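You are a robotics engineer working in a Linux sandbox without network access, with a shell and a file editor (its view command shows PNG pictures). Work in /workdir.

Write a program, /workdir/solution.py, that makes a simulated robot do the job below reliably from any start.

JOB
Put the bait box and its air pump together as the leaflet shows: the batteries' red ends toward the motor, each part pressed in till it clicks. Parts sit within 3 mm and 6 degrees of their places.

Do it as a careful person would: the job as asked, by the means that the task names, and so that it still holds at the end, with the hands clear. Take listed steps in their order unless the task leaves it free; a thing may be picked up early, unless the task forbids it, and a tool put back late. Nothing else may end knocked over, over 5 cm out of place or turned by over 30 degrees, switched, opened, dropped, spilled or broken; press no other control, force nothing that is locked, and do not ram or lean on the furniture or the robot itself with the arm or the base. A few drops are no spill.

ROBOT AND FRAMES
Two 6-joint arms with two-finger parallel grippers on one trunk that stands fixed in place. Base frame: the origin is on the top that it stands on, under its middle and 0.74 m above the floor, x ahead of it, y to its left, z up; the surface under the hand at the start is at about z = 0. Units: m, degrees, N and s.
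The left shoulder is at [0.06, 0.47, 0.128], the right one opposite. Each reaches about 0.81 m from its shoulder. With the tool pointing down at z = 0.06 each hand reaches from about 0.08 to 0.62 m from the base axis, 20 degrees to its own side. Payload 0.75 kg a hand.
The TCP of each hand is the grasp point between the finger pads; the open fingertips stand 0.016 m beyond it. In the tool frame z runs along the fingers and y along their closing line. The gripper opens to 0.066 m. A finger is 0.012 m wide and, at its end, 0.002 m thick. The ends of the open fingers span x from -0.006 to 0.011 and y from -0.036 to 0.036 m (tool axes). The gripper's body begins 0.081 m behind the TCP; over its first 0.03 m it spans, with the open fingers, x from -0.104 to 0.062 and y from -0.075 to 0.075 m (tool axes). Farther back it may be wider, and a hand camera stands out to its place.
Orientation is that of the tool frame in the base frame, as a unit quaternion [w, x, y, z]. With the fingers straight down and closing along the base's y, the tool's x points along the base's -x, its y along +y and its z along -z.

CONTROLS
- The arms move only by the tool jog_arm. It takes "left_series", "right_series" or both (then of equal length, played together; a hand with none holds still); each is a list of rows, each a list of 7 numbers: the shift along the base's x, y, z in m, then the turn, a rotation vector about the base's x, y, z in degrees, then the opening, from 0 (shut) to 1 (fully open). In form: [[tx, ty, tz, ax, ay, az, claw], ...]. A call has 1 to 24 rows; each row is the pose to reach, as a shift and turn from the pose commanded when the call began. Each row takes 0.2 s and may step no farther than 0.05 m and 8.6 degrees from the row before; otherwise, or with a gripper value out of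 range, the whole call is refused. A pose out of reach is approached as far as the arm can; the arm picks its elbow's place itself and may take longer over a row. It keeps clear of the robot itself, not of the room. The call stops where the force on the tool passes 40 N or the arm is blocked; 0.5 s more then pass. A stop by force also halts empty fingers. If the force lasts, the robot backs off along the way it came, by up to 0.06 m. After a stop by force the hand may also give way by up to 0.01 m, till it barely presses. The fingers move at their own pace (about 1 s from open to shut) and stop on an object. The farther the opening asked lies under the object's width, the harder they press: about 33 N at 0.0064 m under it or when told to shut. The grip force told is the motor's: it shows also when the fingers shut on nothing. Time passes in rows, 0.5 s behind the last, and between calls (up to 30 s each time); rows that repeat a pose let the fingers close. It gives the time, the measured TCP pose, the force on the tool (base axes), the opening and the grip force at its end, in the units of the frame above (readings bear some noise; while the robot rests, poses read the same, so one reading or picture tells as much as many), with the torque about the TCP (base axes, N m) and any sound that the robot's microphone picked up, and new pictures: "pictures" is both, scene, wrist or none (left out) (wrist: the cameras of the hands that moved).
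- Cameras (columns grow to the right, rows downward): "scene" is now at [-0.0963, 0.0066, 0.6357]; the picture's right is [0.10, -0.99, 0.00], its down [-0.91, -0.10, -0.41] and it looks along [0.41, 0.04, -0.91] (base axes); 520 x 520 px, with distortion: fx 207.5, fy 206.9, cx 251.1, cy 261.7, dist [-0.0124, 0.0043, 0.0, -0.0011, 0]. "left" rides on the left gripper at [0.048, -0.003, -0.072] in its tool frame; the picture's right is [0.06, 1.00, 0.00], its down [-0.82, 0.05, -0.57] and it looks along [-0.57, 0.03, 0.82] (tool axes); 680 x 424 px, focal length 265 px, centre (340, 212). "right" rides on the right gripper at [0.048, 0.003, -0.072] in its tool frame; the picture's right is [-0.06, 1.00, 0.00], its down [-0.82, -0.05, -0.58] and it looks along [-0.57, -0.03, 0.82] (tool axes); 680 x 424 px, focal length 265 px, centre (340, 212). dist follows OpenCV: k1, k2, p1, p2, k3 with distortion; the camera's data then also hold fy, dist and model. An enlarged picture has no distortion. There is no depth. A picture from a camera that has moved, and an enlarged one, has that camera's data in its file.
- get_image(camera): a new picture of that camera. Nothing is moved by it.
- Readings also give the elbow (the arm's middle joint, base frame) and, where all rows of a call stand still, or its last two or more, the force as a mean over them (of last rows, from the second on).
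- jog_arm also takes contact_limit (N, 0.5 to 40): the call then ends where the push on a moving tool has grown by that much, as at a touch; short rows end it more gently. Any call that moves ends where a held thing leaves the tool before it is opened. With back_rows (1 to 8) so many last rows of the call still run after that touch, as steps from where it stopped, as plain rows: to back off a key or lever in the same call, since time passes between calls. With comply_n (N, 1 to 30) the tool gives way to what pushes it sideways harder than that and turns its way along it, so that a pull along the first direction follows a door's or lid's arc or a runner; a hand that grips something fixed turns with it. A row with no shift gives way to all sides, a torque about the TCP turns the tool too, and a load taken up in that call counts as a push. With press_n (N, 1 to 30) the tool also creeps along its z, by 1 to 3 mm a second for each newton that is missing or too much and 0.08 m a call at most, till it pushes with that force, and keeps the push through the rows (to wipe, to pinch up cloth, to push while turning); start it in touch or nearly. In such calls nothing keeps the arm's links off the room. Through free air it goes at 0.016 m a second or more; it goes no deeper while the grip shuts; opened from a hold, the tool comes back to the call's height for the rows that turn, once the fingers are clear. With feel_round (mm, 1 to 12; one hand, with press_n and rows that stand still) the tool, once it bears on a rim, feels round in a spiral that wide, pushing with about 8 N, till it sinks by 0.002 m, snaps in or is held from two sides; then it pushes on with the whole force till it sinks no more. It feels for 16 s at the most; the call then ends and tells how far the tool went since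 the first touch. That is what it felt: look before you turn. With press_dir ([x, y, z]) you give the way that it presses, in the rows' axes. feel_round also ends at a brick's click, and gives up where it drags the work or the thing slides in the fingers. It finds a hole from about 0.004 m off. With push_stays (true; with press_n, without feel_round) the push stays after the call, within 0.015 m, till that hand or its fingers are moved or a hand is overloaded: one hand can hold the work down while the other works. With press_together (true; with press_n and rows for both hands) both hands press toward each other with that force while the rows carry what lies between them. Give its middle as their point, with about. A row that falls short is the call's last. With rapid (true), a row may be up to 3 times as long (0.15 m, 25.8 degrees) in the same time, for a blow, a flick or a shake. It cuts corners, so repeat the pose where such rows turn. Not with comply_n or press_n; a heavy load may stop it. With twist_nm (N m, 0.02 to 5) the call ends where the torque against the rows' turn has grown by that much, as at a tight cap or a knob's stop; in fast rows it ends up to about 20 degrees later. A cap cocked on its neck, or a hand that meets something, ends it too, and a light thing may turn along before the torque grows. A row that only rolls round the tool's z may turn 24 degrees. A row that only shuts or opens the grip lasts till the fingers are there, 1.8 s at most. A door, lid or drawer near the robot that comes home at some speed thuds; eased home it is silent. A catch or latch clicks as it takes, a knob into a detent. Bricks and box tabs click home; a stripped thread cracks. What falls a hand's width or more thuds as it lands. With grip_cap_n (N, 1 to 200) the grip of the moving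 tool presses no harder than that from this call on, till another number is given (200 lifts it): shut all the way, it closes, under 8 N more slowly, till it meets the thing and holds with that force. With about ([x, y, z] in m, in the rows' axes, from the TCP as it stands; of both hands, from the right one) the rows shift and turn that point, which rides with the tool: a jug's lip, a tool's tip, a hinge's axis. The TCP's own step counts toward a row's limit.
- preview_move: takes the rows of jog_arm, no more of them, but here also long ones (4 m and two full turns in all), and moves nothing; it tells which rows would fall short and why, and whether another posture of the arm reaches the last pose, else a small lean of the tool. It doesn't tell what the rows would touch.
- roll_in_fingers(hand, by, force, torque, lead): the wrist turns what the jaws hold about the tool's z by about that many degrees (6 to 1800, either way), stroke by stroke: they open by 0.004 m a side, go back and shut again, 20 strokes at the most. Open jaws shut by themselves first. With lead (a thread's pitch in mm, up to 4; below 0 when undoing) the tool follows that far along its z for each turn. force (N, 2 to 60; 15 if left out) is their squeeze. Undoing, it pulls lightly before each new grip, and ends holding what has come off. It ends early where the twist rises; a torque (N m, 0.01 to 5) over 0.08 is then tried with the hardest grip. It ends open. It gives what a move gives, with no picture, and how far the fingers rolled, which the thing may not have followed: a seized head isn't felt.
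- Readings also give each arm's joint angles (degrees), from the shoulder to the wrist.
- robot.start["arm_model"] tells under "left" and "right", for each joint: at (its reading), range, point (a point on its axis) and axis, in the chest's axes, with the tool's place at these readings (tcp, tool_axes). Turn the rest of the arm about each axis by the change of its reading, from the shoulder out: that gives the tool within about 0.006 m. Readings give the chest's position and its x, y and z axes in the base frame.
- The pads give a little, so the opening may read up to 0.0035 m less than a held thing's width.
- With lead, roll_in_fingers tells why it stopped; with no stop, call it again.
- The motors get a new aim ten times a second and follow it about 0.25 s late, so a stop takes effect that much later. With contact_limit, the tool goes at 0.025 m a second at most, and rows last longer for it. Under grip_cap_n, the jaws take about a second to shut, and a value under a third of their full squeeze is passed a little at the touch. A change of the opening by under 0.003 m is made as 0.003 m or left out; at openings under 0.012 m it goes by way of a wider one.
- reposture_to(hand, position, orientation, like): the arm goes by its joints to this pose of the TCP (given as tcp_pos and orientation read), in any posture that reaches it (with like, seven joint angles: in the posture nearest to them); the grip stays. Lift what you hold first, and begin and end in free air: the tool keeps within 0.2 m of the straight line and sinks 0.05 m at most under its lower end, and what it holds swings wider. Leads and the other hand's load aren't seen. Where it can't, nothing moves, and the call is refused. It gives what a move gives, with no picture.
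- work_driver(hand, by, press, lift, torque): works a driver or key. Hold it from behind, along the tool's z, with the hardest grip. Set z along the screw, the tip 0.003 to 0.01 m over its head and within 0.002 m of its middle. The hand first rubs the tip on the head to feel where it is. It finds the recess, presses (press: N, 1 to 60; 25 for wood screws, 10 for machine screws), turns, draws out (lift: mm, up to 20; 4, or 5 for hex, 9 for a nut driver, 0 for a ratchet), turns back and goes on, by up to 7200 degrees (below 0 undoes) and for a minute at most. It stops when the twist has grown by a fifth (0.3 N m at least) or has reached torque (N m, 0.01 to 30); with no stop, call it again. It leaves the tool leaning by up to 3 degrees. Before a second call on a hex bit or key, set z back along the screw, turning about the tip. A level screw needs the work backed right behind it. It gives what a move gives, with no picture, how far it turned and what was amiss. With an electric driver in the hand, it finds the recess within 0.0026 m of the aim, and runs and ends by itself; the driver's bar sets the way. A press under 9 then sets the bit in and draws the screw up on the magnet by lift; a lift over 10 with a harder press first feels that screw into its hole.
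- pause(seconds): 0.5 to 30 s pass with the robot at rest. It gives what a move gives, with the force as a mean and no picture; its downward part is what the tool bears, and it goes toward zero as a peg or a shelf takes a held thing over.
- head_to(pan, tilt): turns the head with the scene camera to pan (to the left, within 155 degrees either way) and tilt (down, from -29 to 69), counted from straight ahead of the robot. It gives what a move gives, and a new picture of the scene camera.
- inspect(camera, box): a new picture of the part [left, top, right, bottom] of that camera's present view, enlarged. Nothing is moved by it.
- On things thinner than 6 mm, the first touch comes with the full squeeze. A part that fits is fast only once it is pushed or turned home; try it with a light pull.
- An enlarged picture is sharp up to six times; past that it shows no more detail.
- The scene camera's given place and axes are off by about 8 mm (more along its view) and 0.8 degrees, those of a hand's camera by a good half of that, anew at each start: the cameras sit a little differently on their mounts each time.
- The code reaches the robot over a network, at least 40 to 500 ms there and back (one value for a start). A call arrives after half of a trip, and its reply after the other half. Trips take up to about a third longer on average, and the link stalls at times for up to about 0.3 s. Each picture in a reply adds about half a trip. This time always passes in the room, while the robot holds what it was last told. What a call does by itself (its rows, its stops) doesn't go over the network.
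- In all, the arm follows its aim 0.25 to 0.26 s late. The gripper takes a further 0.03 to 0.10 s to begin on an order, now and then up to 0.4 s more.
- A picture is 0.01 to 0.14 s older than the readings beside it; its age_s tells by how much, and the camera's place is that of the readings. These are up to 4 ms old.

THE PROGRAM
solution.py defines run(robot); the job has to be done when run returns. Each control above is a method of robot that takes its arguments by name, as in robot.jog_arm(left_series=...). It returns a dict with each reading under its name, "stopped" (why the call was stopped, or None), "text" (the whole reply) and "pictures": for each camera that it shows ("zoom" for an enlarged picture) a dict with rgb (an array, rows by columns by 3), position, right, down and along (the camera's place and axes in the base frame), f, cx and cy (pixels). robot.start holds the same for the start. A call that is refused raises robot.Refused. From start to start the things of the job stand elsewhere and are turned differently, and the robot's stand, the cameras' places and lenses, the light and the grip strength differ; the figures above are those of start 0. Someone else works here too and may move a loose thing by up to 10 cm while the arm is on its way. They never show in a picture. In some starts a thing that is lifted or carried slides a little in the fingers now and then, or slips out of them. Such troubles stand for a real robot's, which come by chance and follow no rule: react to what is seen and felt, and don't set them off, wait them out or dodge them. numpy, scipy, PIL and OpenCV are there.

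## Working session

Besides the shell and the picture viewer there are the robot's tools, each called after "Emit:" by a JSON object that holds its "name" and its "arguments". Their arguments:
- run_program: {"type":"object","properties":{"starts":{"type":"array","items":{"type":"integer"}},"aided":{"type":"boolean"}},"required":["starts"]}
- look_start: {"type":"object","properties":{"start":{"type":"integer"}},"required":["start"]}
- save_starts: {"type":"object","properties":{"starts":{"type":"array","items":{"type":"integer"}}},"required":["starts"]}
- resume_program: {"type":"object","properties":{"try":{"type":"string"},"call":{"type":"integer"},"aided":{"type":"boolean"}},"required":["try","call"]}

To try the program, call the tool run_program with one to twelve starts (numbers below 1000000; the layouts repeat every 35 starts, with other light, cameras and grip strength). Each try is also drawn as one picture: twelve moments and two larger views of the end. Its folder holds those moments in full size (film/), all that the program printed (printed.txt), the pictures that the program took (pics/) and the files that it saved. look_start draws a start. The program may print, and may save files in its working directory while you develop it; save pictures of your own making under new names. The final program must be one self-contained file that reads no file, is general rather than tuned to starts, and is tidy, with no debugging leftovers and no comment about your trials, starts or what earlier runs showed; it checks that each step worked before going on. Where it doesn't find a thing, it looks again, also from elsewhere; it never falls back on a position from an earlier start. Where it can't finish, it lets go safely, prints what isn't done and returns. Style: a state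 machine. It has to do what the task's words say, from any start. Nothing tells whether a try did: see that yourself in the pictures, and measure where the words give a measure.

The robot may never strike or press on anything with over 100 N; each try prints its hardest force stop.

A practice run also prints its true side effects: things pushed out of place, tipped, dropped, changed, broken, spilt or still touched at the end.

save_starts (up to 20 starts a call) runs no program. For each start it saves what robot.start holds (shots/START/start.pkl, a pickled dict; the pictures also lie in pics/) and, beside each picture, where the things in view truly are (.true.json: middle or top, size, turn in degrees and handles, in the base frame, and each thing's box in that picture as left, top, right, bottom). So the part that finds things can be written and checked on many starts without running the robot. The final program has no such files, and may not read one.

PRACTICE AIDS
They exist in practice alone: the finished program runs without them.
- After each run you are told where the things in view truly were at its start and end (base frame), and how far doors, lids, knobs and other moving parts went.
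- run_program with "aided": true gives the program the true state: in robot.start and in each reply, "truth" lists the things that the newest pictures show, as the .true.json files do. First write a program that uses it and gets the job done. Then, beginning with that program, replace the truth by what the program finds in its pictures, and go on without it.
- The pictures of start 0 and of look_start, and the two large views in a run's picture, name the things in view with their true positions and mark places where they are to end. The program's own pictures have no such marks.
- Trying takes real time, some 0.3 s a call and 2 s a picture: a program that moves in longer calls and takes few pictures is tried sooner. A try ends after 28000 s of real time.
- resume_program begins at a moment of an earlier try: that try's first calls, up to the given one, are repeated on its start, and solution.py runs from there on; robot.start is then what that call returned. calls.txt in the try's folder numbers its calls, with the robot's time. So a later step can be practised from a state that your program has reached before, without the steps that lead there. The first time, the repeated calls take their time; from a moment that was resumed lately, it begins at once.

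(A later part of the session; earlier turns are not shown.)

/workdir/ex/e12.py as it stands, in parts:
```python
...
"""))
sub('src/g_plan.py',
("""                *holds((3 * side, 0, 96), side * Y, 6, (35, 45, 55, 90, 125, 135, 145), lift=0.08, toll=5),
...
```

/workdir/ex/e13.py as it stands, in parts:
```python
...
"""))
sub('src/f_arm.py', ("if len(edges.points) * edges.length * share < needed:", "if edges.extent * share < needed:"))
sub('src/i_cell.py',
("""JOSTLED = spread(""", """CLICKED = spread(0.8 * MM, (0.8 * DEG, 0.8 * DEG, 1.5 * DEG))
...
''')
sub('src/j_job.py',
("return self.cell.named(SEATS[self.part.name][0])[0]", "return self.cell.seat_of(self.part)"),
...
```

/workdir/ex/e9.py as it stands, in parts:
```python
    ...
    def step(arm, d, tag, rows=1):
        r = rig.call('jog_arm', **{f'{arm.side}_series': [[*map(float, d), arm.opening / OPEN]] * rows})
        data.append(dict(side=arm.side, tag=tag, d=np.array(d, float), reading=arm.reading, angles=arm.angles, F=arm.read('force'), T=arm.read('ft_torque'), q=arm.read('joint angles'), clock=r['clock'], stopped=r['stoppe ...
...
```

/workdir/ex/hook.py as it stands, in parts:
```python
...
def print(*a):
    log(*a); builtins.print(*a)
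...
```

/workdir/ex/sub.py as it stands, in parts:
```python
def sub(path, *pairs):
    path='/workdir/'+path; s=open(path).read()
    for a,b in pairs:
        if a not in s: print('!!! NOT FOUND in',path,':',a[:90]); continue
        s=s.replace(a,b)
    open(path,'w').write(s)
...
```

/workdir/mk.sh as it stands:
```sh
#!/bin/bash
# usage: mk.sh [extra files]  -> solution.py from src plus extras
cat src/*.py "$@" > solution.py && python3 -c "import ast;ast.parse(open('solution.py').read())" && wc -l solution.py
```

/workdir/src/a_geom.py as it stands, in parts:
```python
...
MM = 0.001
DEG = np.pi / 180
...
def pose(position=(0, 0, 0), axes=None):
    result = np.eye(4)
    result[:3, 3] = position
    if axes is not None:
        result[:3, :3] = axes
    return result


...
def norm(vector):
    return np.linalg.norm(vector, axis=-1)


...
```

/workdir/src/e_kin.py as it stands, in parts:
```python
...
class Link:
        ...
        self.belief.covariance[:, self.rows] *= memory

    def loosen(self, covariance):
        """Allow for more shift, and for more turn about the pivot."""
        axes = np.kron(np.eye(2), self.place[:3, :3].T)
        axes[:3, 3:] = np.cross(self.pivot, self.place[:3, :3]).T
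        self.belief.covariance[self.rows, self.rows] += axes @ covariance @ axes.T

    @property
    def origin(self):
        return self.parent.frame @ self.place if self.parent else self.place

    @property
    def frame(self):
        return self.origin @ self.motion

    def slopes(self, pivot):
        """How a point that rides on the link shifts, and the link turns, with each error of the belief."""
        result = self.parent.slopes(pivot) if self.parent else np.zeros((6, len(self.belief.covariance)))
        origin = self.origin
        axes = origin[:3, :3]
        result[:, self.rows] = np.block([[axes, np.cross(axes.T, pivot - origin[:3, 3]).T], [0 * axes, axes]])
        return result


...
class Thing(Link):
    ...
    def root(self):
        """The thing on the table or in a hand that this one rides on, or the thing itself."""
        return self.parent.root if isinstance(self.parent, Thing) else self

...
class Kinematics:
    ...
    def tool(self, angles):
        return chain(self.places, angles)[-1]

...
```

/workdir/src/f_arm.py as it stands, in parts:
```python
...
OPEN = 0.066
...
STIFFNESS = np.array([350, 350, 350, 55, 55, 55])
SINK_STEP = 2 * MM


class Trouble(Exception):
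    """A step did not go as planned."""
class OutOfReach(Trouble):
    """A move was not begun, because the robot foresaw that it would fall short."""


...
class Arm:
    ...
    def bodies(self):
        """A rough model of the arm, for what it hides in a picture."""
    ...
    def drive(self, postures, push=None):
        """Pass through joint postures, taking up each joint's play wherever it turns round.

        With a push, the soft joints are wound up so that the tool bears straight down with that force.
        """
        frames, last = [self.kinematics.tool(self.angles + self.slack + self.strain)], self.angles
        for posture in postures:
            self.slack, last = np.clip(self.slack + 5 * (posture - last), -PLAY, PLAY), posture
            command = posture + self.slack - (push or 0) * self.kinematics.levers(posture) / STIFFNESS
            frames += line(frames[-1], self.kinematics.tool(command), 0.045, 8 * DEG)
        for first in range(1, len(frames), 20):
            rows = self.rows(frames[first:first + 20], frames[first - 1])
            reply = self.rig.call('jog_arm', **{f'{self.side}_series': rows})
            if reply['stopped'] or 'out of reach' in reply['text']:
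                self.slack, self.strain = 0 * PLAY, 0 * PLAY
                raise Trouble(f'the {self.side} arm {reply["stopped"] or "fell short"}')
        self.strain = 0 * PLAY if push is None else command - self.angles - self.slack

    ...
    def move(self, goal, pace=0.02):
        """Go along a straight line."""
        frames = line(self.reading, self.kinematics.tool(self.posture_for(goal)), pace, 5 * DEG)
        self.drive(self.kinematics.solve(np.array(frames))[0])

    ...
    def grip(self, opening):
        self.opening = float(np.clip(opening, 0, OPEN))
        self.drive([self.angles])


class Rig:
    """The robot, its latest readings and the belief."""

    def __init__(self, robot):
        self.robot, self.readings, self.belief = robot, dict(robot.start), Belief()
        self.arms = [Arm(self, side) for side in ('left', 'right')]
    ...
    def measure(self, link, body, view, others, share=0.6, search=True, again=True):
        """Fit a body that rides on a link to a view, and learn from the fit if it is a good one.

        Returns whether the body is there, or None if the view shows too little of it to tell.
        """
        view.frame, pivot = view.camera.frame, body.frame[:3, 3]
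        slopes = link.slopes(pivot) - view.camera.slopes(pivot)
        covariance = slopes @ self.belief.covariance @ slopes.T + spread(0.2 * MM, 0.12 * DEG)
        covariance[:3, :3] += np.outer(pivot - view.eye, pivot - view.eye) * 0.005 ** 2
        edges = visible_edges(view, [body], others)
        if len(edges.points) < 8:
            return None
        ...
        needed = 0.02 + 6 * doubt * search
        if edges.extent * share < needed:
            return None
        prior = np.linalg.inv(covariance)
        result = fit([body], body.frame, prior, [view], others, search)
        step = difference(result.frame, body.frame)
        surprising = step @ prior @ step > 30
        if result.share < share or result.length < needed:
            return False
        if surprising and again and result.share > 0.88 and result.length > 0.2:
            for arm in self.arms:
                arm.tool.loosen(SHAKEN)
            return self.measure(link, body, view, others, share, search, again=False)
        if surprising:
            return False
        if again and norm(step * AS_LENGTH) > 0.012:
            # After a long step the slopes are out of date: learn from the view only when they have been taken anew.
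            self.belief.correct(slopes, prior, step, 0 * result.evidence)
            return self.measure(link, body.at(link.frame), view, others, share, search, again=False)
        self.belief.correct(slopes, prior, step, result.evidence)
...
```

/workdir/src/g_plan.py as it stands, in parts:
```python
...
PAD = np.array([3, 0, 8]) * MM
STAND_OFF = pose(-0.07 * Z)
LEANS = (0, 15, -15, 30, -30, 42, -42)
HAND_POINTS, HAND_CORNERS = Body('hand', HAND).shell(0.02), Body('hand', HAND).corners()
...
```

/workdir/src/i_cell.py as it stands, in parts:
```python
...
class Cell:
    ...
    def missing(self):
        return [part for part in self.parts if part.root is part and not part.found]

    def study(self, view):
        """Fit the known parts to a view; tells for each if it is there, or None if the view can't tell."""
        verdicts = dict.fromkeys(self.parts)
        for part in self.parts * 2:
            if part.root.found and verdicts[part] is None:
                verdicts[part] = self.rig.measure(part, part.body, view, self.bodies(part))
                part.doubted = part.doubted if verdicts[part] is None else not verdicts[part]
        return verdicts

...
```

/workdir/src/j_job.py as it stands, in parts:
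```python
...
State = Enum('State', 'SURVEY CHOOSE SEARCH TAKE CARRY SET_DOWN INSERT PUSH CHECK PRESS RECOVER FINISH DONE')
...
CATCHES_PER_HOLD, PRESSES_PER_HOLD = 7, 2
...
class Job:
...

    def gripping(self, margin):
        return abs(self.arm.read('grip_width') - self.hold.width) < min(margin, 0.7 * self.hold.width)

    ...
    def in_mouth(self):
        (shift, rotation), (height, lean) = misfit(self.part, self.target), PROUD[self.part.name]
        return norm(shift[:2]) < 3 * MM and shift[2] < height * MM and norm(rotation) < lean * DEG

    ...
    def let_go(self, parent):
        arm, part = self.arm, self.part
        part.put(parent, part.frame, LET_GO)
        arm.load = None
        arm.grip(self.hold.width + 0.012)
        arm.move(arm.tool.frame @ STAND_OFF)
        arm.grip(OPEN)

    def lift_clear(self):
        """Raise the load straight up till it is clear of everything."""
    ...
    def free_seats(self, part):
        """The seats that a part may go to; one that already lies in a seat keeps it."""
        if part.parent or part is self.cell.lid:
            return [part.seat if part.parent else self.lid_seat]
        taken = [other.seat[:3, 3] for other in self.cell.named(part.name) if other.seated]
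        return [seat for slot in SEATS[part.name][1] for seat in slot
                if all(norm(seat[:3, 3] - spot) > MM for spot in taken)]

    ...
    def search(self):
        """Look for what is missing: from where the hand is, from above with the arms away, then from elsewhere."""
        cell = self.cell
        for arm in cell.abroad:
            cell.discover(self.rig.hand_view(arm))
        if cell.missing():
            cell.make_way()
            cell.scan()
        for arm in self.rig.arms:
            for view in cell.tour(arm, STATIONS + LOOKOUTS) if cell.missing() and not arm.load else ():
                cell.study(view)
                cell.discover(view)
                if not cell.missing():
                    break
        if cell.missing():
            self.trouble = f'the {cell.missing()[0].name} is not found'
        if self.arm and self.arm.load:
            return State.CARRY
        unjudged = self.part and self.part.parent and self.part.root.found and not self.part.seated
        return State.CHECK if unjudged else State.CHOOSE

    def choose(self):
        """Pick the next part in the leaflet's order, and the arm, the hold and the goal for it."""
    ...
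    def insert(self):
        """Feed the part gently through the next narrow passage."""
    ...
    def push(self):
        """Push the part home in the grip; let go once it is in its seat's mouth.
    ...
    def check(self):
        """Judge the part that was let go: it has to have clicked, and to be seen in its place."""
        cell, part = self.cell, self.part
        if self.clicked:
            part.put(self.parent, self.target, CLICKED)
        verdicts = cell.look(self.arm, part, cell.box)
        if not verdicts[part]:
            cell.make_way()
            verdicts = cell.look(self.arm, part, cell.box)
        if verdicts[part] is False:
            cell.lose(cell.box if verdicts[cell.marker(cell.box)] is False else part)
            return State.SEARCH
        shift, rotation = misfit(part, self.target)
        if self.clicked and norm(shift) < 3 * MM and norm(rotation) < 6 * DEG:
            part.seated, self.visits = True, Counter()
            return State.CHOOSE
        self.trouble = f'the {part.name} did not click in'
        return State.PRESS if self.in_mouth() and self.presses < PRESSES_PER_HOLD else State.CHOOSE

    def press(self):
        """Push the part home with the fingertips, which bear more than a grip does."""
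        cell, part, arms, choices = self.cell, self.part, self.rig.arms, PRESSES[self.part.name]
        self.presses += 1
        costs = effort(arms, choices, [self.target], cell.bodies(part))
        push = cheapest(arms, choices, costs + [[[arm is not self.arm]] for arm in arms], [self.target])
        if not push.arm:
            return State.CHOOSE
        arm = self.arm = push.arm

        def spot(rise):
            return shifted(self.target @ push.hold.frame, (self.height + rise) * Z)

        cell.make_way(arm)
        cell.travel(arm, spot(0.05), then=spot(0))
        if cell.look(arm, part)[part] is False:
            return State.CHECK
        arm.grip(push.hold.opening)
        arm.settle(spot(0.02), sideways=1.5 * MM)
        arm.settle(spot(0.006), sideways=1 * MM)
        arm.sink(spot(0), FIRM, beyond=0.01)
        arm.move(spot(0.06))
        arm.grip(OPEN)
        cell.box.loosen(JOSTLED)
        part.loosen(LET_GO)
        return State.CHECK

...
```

```bash
cd /workdir && cat > /tmp/e1.py <<'E'
import sys; sys.path.insert(0,'ex')
from sub import sub
sub('src/f_arm.py',
('''    """A move was not begun, because the robot foresaw that it would fall short."""''',
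 '''    """A move fell short, or the robot foresaw that it would."""'''),
('''                raise Trouble(f'the {self.side} arm {reply["stopped"] or "fell short"}')
''','''                kind = Trouble if reply['stopped'] else OutOfReach
                raise kind(f'the {self.side} arm {reply["stopped"] or "fell short"}')
'''),
('''        self.drive([self.angles])

''','''        self.drive([self.angles])

    def withdraw(self):
        """Draw the hand back along its fingers, as far as the arm's reach allows."""
        with suppress(OutOfReach):
            self.move(self.tool.frame @ STAND_OFF)

'''),
('''SINK_STEP = 2 * MM
''','''SINK_STEP = 2 * MM
STAND_OFF = pose(-0.07 * Z)
'''),
('''            return False
        if surprising and again''','''            return False
        if result.share < 0.8 and norm(step[:3]) > 0.007:
            return None
        if surprising and again'''),
('''or None if the view shows too little of it to tell.''','''or None if the view shows too little of it, or too poorly, to tell.'''),
)
sub('src/g_plan.py',('''STAND_OFF = pose(-0.07 * Z)
''',''))
sub('src/i_cell.py',
('''                verdicts[part] = self.rig.measure(part, part.body, view, self.bodies(part))
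''','''                # Under the lid the box shows little more than its foot, which may fade into the table's shade.
                share = 0.45 if part is self.box and self.lid.parent and not self.lid.seated else 0.6
                verdicts[part] = self.rig.measure(part, part.body, view, self.bodies(part), share)
'''))
sub('src/j_job.py',
('''    def gripping(self, margin):''','''    @property
    def onward(self):
        """The state that takes the work up again after a break in it."""
        if self.arm and self.arm.load:
            return State.CARRY
        unjudged = self.part and self.part.parent and self.part.root.found and not self.part.seated
        return State.CHECK if unjudged else State.CHOOSE

    def gripping(self, margin):'''),
('''        if self.arm and self.arm.load:
            return State.CARRY
        unjudged = self.part and self.part.parent and self.part.root.found and not self.part.seated
        return State.CHECK if unjudged else State.CHOOSE

    def choose''','''        return self.onward

    def choose'''),
('''        arm.move(arm.tool.frame @ STAND_OFF)
        arm.grip(OPEN)

    def lift''','''        arm.withdraw()
        arm.grip(OPEN)

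    def lift'''),
('''            arm.move(arm.tool.frame @ STAND_OFF)
        arm.grip(OPEN)
        return State.SEARCH if self.cell.missing() else State.CHOOSE
''','''            arm.withdraw()
        arm.grip(OPEN)
        return State.SEARCH if self.cell.missing() else self.onward
'''),
('''        if part.parent or part is self.cell.lid:
            return [part.seat if part.parent else self.lid_seat]
''','''        if part.parent and part.seat is not None:
            return [part.seat]
        if part is self.cell.lid:
            return [self.lid_seat]
'''),
('''        """Judge the part that was let go: it has to have clicked, and to be seen in its place."""
''','''        """Judge the part that was let go: it has to have clicked, and to be seen in its place.

        A part that has clicked is fast: it may be pressed, but taking it again would lift the box.
        """
'''),
('''        if self.clicked and norm(shift) < 3 * MM and norm(rotation) < 6 * DEG:
            part.seated, self.visits = True, Counter()
            return State.CHOOSE
        self.trouble = f'the {part.name} did not click in'
        return State.PRESS if self.in_mouth() and self.presses < PRESSES_PER_HOLD else State.CHOOSE
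''','''        if not (self.clicked and norm(shift) < 3 * MM and norm(rotation) < 6 * DEG):
            self.trouble = f'the {part.name} did not go home'
            if self.presses < PRESSES_PER_HOLD and (self.clicked or self.in_mouth()):
                return State.PRESS
            if not self.clicked:
                return State.CHOOSE
            print(f'The {part.name} has clicked in, but seems to sit askew.')
        part.seated, self.visits = True, Counter()
        return State.CHOOSE
'''),
('''        if not push.arm:
            return State.CHOOSE
''','''        if not push.arm:
            return State.CHECK
'''),
)
E
python3 /tmp/e1.py && ./mk.sh && python3 ex/lint.py; cat src/b_shape.py | sed -n '1,30p'; cat src/e_kin.py | sed -n '1,100p'
```

```text
2124 solution.py
unused arg outline hollow
unused arg hit eye
unused def survey
unused def choose
unused def set_down
unused def insert
unused def check
unused def press
unused def recover
unused constants []

# ---------------------------------------------------------------- solids and their outlines

GREEN, YELLOW, RED, BLUE, PALE, DARK, WOOD, OTHER, ROBOT = range(9)
NOTHING = -1
VIVID = (GREEN, YELLOW, RED, BLUE)
ALONG_X = turn(90 * DEG * Y)


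def past_corner(first, second):
    """Signed distance from a square corner, given the distances beyond its two faces."""
    return np.hypot(np.maximum(first, 0), np.maximum(second, 0)) + np.minimum(np.maximum(first, second), 0)


class Solid:
    """An upright prism on a rounded rectangle, which covers boxes and cylinders; given in mm."""

    def __init__(self, colour, centre, size, corner=0.0, bevel=0.0, axes=None, holes=(), traced=True):
        self.colour, self.holes, self.traced = colour, holes, traced
        self.frame = pose(np.array(centre, float) * MM, axes)
        self.half = np.array(size, float) * MM / 2
        self.bevel = bevel * MM
        self.corner = max(corner, bevel) * MM
        self.radius, self.corners = norm(self.half), self.shell(1)
        self.planes = self.bounding_planes()

    def bounding_planes(self):
        angles = np.arange(0, 360, 15 if self.corner > 5 * MM else 45 if self.corner > MM else 90) * DEG
        ring = np.c_[np.cos(angles), np.sin(angles), 0 * angles]
        normals = np.vstack([ring, Z, -Z] + ([unit(ring + Z), unit(ring - Z)] if self.bevel > MM else []))


# ---------------------------------------------------------------- what is believed about poses

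EXACT = spread(0, 0)


class Belief:
    """One Kalman filter over all links: the arms' errors, the cameras' mounts and the poses of the things."""

    def __init__(self):
        self.links, self.covariance = [], np.zeros((0, 0))

    def enrol(self, link):
        self.links.append(link)
        self.covariance = np.pad(self.covariance, (0, 6))
        return slice(len(self.covariance) - 6, len(self.covariance))

    def correct(self, slopes, prior, step, evidence):
        """Take in a fit that began with this prior and moved by this step."""
        gain = self.covariance @ slopes.T @ prior
        self.covariance -= gain @ (np.linalg.inv(prior) - np.linalg.inv(prior + evidence)) @ gain.T
        self.covariance = (self.covariance + self.covariance.T) / 2
        for link in self.links:
            error = gain[link.rows] @ step
            link.place = link.place @ pose(error[:3], turn(error[3:]))


class Link:
    """A frame that hangs at an uncertain place on its parent and may move on from there in a known way."""

    def __init__(self, belief, parent, place, covariance):
        self.belief, self.motion, self.pivot = belief, pose(), np.zeros(3)
        self.rows = belief.enrol(self)
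        self.hang(parent, place, covariance)

    def hang(self, parent, place, covariance):
        """Forget the old place; the covariance is given in the parent's axes."""
        self.parent, self.place = parent, place
        self.fade(0.0)
        self.loosen(covariance)

    def fade(self, memory):
        self.belief.covariance[self.rows] *= memory
        self.belief.covariance[:, self.rows] *= memory

    def loosen(self, covariance):
        """Allow for more shift, and for more turn about the pivot."""
        axes = np.kron(np.eye(2), self.place[:3, :3].T)
        axes[:3, 3:] = np.cross(self.pivot, self.place[:3, :3]).T
        self.belief.covariance[self.rows, self.rows] += axes @ covariance @ axes.T

    @property
    def origin(self):
        return self.parent.frame @ self.place if self.parent else self.place

    @property
    def frame(self):
        return self.origin @ self.motion

    def slopes(self, pivot):
        """How a point that rides on the link shifts, and the link turns, with each error of the belief."""
        result = self.parent.slopes(pivot) if self.parent else np.zeros((6, len(self.belief.covariance)))
        origin = self.origin
        axes = origin[:3, :3]
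        result[:, self.rows] = np.block([[axes, np.cross(axes.T, pivot - origin[:3, 3]).T], [0 * axes, axes]])
        return result


class Camera(Link):
    colour_cast = 0


class Thing(Link):
    """A part or an obstacle. Its parent is a hand, the part that it sits in, or None on the table."""

    def __init__(self, belief, name):
        super().__init__(belief, None, pose(), EXACT)
        self.name, self.found, self.doubted = name, False, False
        self.seat, self.seated = None, False

    @property
    def root(self):
        """The thing on the table or in a hand that this one rides on, or the thing itself."""
        return self.parent.root if isinstance(self.parent, Thing) else self

    def put(self, parent, frame, covariance):
        self.hang(parent, inverse(parent.frame) @ frame if parent else frame, covariance)

    @property
    def body(self):
        return Body(self.name, SHAPES[self.name], self.frame)


# ---------------------------------------------------------------- arm kinematics

DOWN = np.diag([-1.0, 1.0, -1.0])


def pointing(yaw, pitch=0.0):
```

```bash
cd /workdir && ./mk.sh ex/hook.py && rm -rf src_bak_026 && cp -r src src_bak_026
```

```text
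2252 solution.py
```

Emit:
{"name": "run_program", "arguments": {"starts": [108,115,116,117,118,119,120,121,122,123,124,125], "aided": true}}

```text
start 108: the program ran to its end; ended at 574 s after 577 calls; force stops 0; side effects: none; picture: runs/026_start108/film.png
truly, at the start (base frame, m): bait box middle [0.171, 0.145, 0.043], turned 15.0 degrees; bait box lid middle [0.316, 0.411, 0.019], turned 131.0 degrees; air pump middle [0.144, -0.232, 0.02], turned -109.0 degrees; battery middle [0.156, -0.02, 0.013], turned 73.0 degrees; battery middle [0.374, -0.072, 0.013], turned 9.0 degrees; battery cover middle [0.364, 0.202, 0.017], turned -25.0 degrees; air pipe middle [0.364, -0.225, 0.077], turned -71.0 degrees; hatch plug middle [0.282, -0.007, 0.015], turned 77.0 degrees; parts stand middle [0.314, -0.189, 0.025], turned -71.0 degrees; bait box leaflet middle [0.554, 0.0, 0.133], turned -91.0 degrees
truly, at the end (base frame, m): bait box middle [0.145, 0.1, 0.043], turned 30.0 degrees; bait box lid middle [0.145, 0.1, 0.097], turned -150.0 degrees; air pump middle [0.164, 0.067, 0.12], turned -150.0 degrees; battery cover middle [0.183, 0.078, 0.119], turned 30.0 degrees; air pipe middle [0.095, 0.065, 0.094], turned -150.0 degrees; hatch plug middle [0.177, 0.148, 0.1], turned 47.0 degrees; parts stand middle [0.315, -0.189, 0.025], turned -71.0 degrees
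All parts are clicked in.
| box(l0) set_down | lid(l1) | pump(r18) press | battery(r3) | battery(r8) set_down | battery(l0) | cover(l1) | pipe(r5) | plug(l50) finish calls 577

start 115: the program ran to its end; ended at 599 s after 562 calls; force stops 0; side effects: none; picture: runs/026_start115/film.png
truly, at the start (base frame, m): bait box middle [0.175, -0.002, 0.043], turned -86.0 degrees; bait box lid middle [0.396, 0.105, 0.019], turned 78.0 degrees; air pump middle [0.123, -0.225, 0.02], turned 54.0 degrees; battery middle [0.374, -0.325, 0.013], turned -98.0 degrees; battery middle [0.404, -0.242, 0.013], turned 159.0 degrees; battery cover middle [0.513, 0.267, 0.017], turned 175.0 degrees; air pipe middle [0.468, -0.168, 0.077], turned -80.0 degrees; hatch plug middle [0.4, 0.404, 0.015], turned 164.0 degrees; parts stand middle [0.424, -0.125, 0.025], turned -80.0 degrees; bait box leaflet middle [0.636, 0.003, 0.133], turned -87.0 degrees
truly, at the end (base frame, m): bait box middle [0.174, -0.008, 0.043], turned -86.0 degrees; bait box lid middle [0.174, -0.008, 0.097], turned -86.0 degrees; air pump middle [0.212, -0.005, 0.12], turned -85.0 degrees; battery cover middle [0.21, 0.017, 0.119], turned 95.0 degrees; air pipe middle [0.184, -0.068, 0.094], turned -86.0 degrees; hatch plug middle [0.144, 0.042, 0.1], turned 108.0 degrees; parts stand middle [0.424, -0.125, 0.025], turned -79.0 degrees
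All parts are clicked in.
search | lid(l0) | pump(r19) set_down | pump(r1) press | battery(r1) | battery(r7) | cover(l0) | pipe(r6) | plug(l50) finish calls 562

start 116: the program ran to its end; ended at 694 s after 560 calls; force stops 0; side effects: none; picture: runs/026_start116/film.png
truly, at the start (base frame, m): bait box middle [0.203, 0.109, 0.043], turned -18.0 degrees; bait box lid middle [0.477, 0.46, 0.019], turned 153.0 degrees; air pump middle [0.174, -0.336, 0.02], turned 142.0 degrees; battery middle [0.134, -0.063, 0.013], turned -78.0 degrees; battery middle [0.315, -0.082, 0.013], turned -157.0 degrees; battery cover middle [0.421, 0.174, 0.017], turned 41.0 degrees; air pipe middle [0.393, -0.296, 0.077], turned -112.0 degrees; hatch plug middle [0.357, 0.286, 0.015], turned -121.0 degrees; parts stand middle [0.38, -0.236, 0.025], turned -112.0 degrees
truly, at the end (base frame, m): bait box middle [0.202, 0.105, 0.043], turned -18.0 degrees; bait box lid middle [0.202, 0.105, 0.097], turned -18.0 degrees; air pump middle [0.214, 0.141, 0.12], turned -18.0 degrees; battery cover middle [0.193, 0.148, 0.119], turned 162.0 degrees; air pipe middle [0.261, 0.09, 0.094], turned -18.0 degrees; hatch plug middle [0.144, 0.097, 0.1], turned -82.0 degrees; parts stand middle [0.38, -0.236, 0.025], turned -112.0 degrees
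All parts are clicked in.
| lid(l1) | pump(r18) set_down | pump(l0) | battery(l0) | battery(r0) set_down | battery(l1) | cover(l0) catch18 | pipe(r11) | plug(l30) finish calls 560

start 117: the program ran to its end; ended at 735 s after 546 calls; force stops 0; side effects: none; picture: runs/026_start117/film.png
truly, at the start (base frame, m): bait box middle [0.222, 0.022, 0.043], turned -7.0 degrees; bait box lid middle [0.176, 0.257, 0.019], turned 66.0 degrees; air pump middle [0.22, -0.244, 0.02], turned 85.0 degrees; battery middle [0.39, -0.122, 0.013], turned 171.0 degrees; battery middle [0.251, -0.107, 0.013], turned 32.0 degrees; battery cover middle [0.411, 0.128, 0.017], turned -152.0 degrees; air pipe middle [0.449, -0.294, 0.077], turned -71.0 degrees; hatch plug middle [0.43, -0.041, 0.015], turned 75.0 degrees; parts stand middle [0.399, -0.258, 0.025], turned -71.0 degrees
truly, at the end (base frame, m): bait box middle [0.195, 0.024, 0.043], turned 15.0 degrees; bait box lid middle [0.195, 0.024, 0.097], turned -165.0 degrees; air pump middle [0.205, -0.012, 0.12], turned -165.0 degrees; battery cover middle [0.226, -0.007, 0.119], turned -165.0 degrees; air pipe middle [0.137, 0.004, 0.094], turned -165.0 degrees; hatch plug middle [0.239, 0.063, 0.1], turned 89.0 degrees; parts stand middle [0.4, -0.258, 0.025], turned -70.0 degrees
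All parts are clicked in.
| box(r14) set_down | lid(l1) | pump(r17) | battery(r0) | battery(r14) set_down refit+ | battery(r2) | cover(l1) | pipe(r1) | plug(r2) finish calls 546

start 118: the program ran to its end; ended at 800 s after 555 calls; force stops 0; side effects: none; picture: runs/026_start118/film.png
truly, at the start (base frame, m): bait box middle [0.193, 0.001, 0.043], turned 0.0 degrees; bait box lid middle [0.254, 0.228, 0.019], turned 74.0 degrees; air pump middle [0.152, -0.161, 0.02], turned -21.0 degrees; battery middle [0.257, -0.288, 0.013], turned -48.0 degrees; battery middle [0.338, 0.029, 0.013], turned 175.0 degrees; battery cover middle [0.445, -0.017, 0.017], turned 141.0 degrees; air pipe middle [0.455, -0.206, 0.077], turned -79.0 degrees; hatch plug middle [0.425, 0.12, 0.015], turned 111.0 degrees; parts stand middle [0.411, -0.163, 0.025], turned -79.0 degrees; bait box leaflet middle [0.649, 0.04, 0.133], turned -90.0 degrees
truly, at the end (base frame, m): bait box middle [0.193, 0.0, 0.043], turned 2.0 degrees; bait box lid middle [0.193, 0.0, 0.097], turned -178.0 degrees; air pump middle [0.194, -0.038, 0.12], turned -178.0 degrees; battery cover middle [0.216, -0.037, 0.119], turned -178.0 degrees; air pipe middle [0.132, -0.006, 0.094], turned -178.0 degrees; hatch plug middle [0.244, 0.028, 0.1], turned 173.0 degrees; parts stand middle [0.413, -0.163, 0.025], turned -78.0 degrees
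All parts are clicked in.
| lid(l1) | pump(r25) set_down | pump(r17) press | battery(r1) refit- !the battery has moved! recover search refit-x6 | battery(r0) | battery(l0) | cover(l7) refit- | pipe(r0) | plug(l30) finish calls 555

start 119: the program ran to its end; ended at 675 s after 541 calls; force stops 0; side effects: none; picture: runs/026_start119/film.png
truly, at the start (base frame, m): bait box middle [0.197, 0.097, 0.043], turned 160.0 degrees; bait box lid middle [0.269, 0.343, 0.019], turned -12.0 degrees; air pump middle [0.32, -0.35, 0.02], turned 47.0 degrees; battery middle [0.415, -0.225, 0.013], turned 65.0 degrees; battery middle [0.406, 0.025, 0.013], turned -89.0 degrees; battery cover middle [0.504, 0.32, 0.017], turned 173.0 degrees; air pipe middle [0.323, -0.172, 0.077], turned -64.0 degrees; hatch plug middle [0.409, 0.143, 0.015], turned 74.0 degrees; parts stand middle [0.27, -0.143, 0.025], turned -64.0 degrees; bait box leaflet middle [0.655, 0.02, 0.133], turned -89.0 degrees
truly, at the end (base frame, m): bait box middle [0.192, 0.094, 0.043], turned 161.0 degrees; bait box lid middle [0.192, 0.094, 0.097], turned -19.0 degrees; air pump middle [0.205, 0.13, 0.12], turned -19.0 degrees; battery cover middle [0.184, 0.137, 0.119], turned -19.0 degrees; air pipe middle [0.252, 0.078, 0.094], turned -18.0 degrees; hatch plug middle [0.135, 0.087, 0.1], turned 24.0 degrees; parts stand middle [0.271, -0.142, 0.025], turned -63.0 degrees
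All parts are clicked in.
| lid(l1) | pump(r25) set_down | pump(l21) | battery(l5) | battery(r5) refit- set_down | battery(l0) | cover(l1) | pipe(r11) | plug(l20) finish calls 541

start 120: the program ran to its end; ended at 793 s after 661 calls; force stops 0; side effects: none; picture: runs/026_start120/film.png
truly, at the start (base frame, m): bait box middle [0.296, 0.001, 0.043], turned -90.0 degrees; bait box lid middle [0.306, 0.269, 0.019], turned -167.0 degrees; air pump middle [0.111, -0.232, 0.02], turned -93.0 degrees; battery middle [0.556, -0.247, 0.013], turned 127.0 degrees; battery middle [0.123, -0.046, 0.013], turned -150.0 degrees; battery cover middle [0.417, 0.472, 0.017], turned 140.0 degrees; air pipe middle [0.353, -0.244, 0.077], turned -76.0 degrees; hatch plug middle [0.485, -0.123, 0.015], turned 35.0 degrees; parts stand middle [0.307, -0.204, 0.025], turned -76.0 degrees
truly, at the end (base frame, m): bait box middle [0.291, -0.006, 0.043], turned -90.0 degrees; bait box lid middle [0.291, -0.006, 0.097], turned -90.0 degrees; air pump middle [0.329, -0.005, 0.12], turned -90.0 degrees; battery cover middle [0.329, 0.017, 0.119], turned -90.0 degrees; air pipe middle [0.296, -0.067, 0.094], turned -89.0 degrees; hatch plug middle [0.265, 0.046, 0.1], turned 68.0 degrees; parts stand middle [0.308, -0.204, 0.025], turned -75.0 degrees
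All parts are clicked in.
| lid(l2) | pump(r24) set_down | pump(r18) set_down | pump(r3) press | battery(r2) | battery(r18) !the right arm stopped in row 5 (right hand): the held thing left the t! recover search | battery(r7) !the right arm stopped in row 5 (right hand): the held thing left the t! recover search | battery(r7) | cover(l5) catch18 catch20 | pipe(r3) | plug(r44) finish calls 661

start 121: the program ran to its end; ended at 858 s after 652 calls; force stops 0; side effects: none; picture: runs/026_start121/film.png
truly, at the start (base frame, m): bait box middle [0.396, -0.079, 0.043], turned 74.0 degrees; bait box lid middle [0.263, 0.214, 0.019], turned 3.0 degrees; air pump middle [0.064, -0.159, 0.02], turned -9.0 degrees; battery middle [0.57, -0.304, 0.013], turned 175.0 degrees; battery middle [0.261, -0.215, 0.013], turned -82.0 degrees; battery cover middle [0.53, 0.297, 0.017], turned 73.0 degrees; air pipe middle [0.377, -0.379, 0.077], turned -108.0 degrees; hatch plug middle [0.187, -0.02, 0.015], turned 141.0 degrees; parts stand middle [0.359, -0.32, 0.025], turned -108.0 degrees
truly, at the end (base frame, m): bait box middle [0.389, -0.088, 0.043], turned 73.0 degrees; bait box lid middle [0.388, -0.088, 0.097], turned -107.0 degrees; air pump middle [0.425, -0.099, 0.12], turned -107.0 degrees; battery cover middle [0.431, -0.078, 0.119], turned 73.0 degrees; air pipe middle [0.375, -0.148, 0.094], turned -107.0 degrees; hatch plug middle [0.379, -0.03, 0.1], turned 123.0 degrees; parts stand middle [0.359, -0.321, 0.025], turned -107.0 degrees
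All parts are clicked in.
| lid(l1) set_down | lid(r3) | pump(r24) set_down | pump(r17) set_down | pump(r0) press | battery(r2) | battery(r7) | cover(l1) set_down | cover(r4) | pipe(r3) | plug(r54) finish calls 652

start 122: the program ran to its end; ended at 873 s after 604 calls; force stops 0; side effects: none; picture: runs/026_start122/film.png
truly, at the start (base frame, m): bait box middle [0.178, -0.01, 0.043], turned 94.0 degrees; bait box lid middle [0.201, 0.293, 0.019], turned 76.0 degrees; air pump middle [0.415, -0.12, 0.02], turned 126.0 degrees; battery middle [0.065, -0.207, 0.013], turned 161.0 degrees; battery middle [0.322, -0.371, 0.013], turned 47.0 degrees; battery cover middle [0.379, 0.093, 0.017], turned 21.0 degrees; air pipe middle [0.307, -0.287, 0.077], turned -104.0 degrees; hatch plug middle [0.356, 0.267, 0.015], turned 167.0 degrees; parts stand middle [0.285, -0.23, 0.025], turned -104.0 degrees
truly, at the end (base frame, m): bait box middle [0.178, -0.012, 0.043], turned 93.0 degrees; bait box lid middle [0.178, -0.012, 0.097], turned -87.0 degrees; air pump middle [0.216, -0.009, 0.12], turned -87.0 degrees; battery cover middle [0.214, 0.013, 0.119], turned 93.0 degrees; air pipe middle [0.186, -0.072, 0.094], turned -86.0 degrees; hatch plug middle [0.149, 0.039, 0.1], turned -10.0 degrees; parts stand middle [0.285, -0.231, 0.025], turned -103.0 degrees
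All parts are clicked in.
| lid(l0) | pump(r24) refit-x2 search | pump(r26) set_down | pump(r18) set_down | pump(r1) press | battery(r1)x2 set_down | battery(r3) | cover(l1) | pipe(r1) | plug(l30) finish calls 604

start 123: the program ran to its end; ended at 726 s after 644 calls; force stops 0; side effects: none; picture: runs/026_start123/film.png
truly, at the start (base frame, m): bait box middle [0.321, 0.012, 0.043], turned -99.0 degrees; bait box lid middle [0.3, 0.276, 0.019], turned 88.0 degrees; air pump middle [0.116, -0.253, 0.02], turned 92.0 degrees; battery middle [0.466, -0.027, 0.013], turned 132.0 degrees; battery middle [0.157, 0.023, 0.013], turned -42.0 degrees; battery cover middle [0.466, 0.319, 0.017], turned 117.0 degrees; air pipe middle [0.451, -0.278, 0.077], turned -104.0 degrees; hatch plug middle [0.457, 0.202, 0.015], turned 148.0 degrees; parts stand middle [0.429, -0.221, 0.025], turned -104.0 degrees; bait box leaflet middle [0.63, -0.007, 0.133], turned -87.0 degrees
truly, at the end (base frame, m): bait box middle [0.295, -0.016, 0.043], turned -89.0 degrees; bait box lid middle [0.295, -0.016, 0.097], turned -89.0 degrees; air pump middle [0.333, -0.015, 0.12], turned -89.0 degrees; battery cover middle [0.332, 0.007, 0.119], turned -89.0 degrees; air pipe middle [0.3, -0.077, 0.094], turned -89.0 degrees; hatch plug middle [0.268, 0.036, 0.1], turned -89.0 degrees; parts stand middle [0.428, -0.222, 0.025], turned -104.0 degrees
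All parts are clicked in.
| box(r4) set_down | lid(l2) | pump(r21) refit-x2 !the pump has moved! recover search | pump(r19) set_down | pump(r0) press | battery(l5) | battery(r18) set_down refit+ | battery(r2) | cover(l5) | pipe(r2) | plug(l40) finish calls 644

start 124: the program ran to its end; ended at 738 s after 531 calls; force stops 0; side effects: none; picture: runs/026_start124/film.png
truly, at the start (base frame, m): bait box middle [0.356, 0.068, 0.043], turned -9.0 degrees; bait box lid middle [0.084, 0.188, 0.019], turned -39.0 degrees; air pump middle [0.083, -0.264, 0.02], turned 41.0 degrees; battery middle [0.36, -0.36, 0.013], turned 165.0 degrees; battery middle [0.218, -0.241, 0.013], turned -155.0 degrees; battery cover middle [0.293, 0.431, 0.017], turned -122.0 degrees; air pipe middle [0.415, -0.223, 0.077], turned -62.0 degrees; hatch plug middle [0.421, 0.241, 0.015], turned -50.0 degrees; parts stand middle [0.36, -0.195, 0.025], turned -62.0 degrees; bait box leaflet middle [0.588, 0.053, 0.133], turned -90.0 degrees
truly, at the end (base frame, m): bait box middle [0.217, -0.031, 0.043], turned 59.0 degrees; bait box lid middle [0.217, -0.031, 0.097], turned -121.0 degrees; air pump middle [0.249, -0.051, 0.12], turned -121.0 degrees; battery cover middle [0.261, -0.032, 0.119], turned -120.0 degrees; air pipe middle [0.189, -0.086, 0.094], turned -120.0 degrees; hatch plug middle [0.221, 0.027, 0.1], turned 69.0 degrees; parts stand middle [0.36, -0.195, 0.025], turned -62.0 degrees
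All parts are clicked in.
| box(l0) set_down | lid(l2) | pump(r19) press | battery(r1) | battery(r3) | cover(l2) | pipe(r1) | plug(l40) finish calls 531

start 125: the program ran to its end; ended at 591 s after 577 calls; force stops 0; side effects: none; picture: runs/026_start125/film.png
truly, at the start (base frame, m): bait box middle [0.249, 0.003, 0.043], turned -178.0 degrees; bait box lid middle [0.069, 0.232, 0.019], turned 104.0 degrees; air pump middle [0.217, -0.327, 0.02], turned -1.0 degrees; battery middle [0.084, -0.012, 0.013], turned -112.0 degrees; battery middle [0.252, -0.434, 0.013], turned -156.0 degrees; battery cover middle [0.278, 0.163, 0.017], turned 68.0 degrees; air pipe middle [0.366, -0.257, 0.077], turned -117.0 degrees; hatch plug middle [0.426, 0.073, 0.015], turned -157.0 degrees; parts stand middle [0.357, -0.196, 0.025], turned -117.0 degrees
truly, at the end (base frame, m): bait box middle [0.248, -0.001, 0.043], turned -179.0 degrees; bait box lid middle [0.248, -0.001, 0.097], turned 1.0 degrees; air pump middle [0.247, 0.037, 0.12], turned 1.0 degrees; battery cover middle [0.225, 0.037, 0.119], turned -179.0 degrees; air pipe middle [0.309, 0.005, 0.094], turned 2.0 degrees; hatch plug middle [0.197, -0.028, 0.1], turned -166.0 degrees; parts stand middle [0.356, -0.198, 0.025], turned -116.0 degrees
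All parts are clicked in.
| lid(l4) | pump(r18) set_down | pump(l1) press | battery(r5) | battery(l15) !the left arm would fall short! recover | battery(r15) set_down refit+ | battery(r5) | cover(l0) | pipe(r6) | plug(l4) finish calls 577
```

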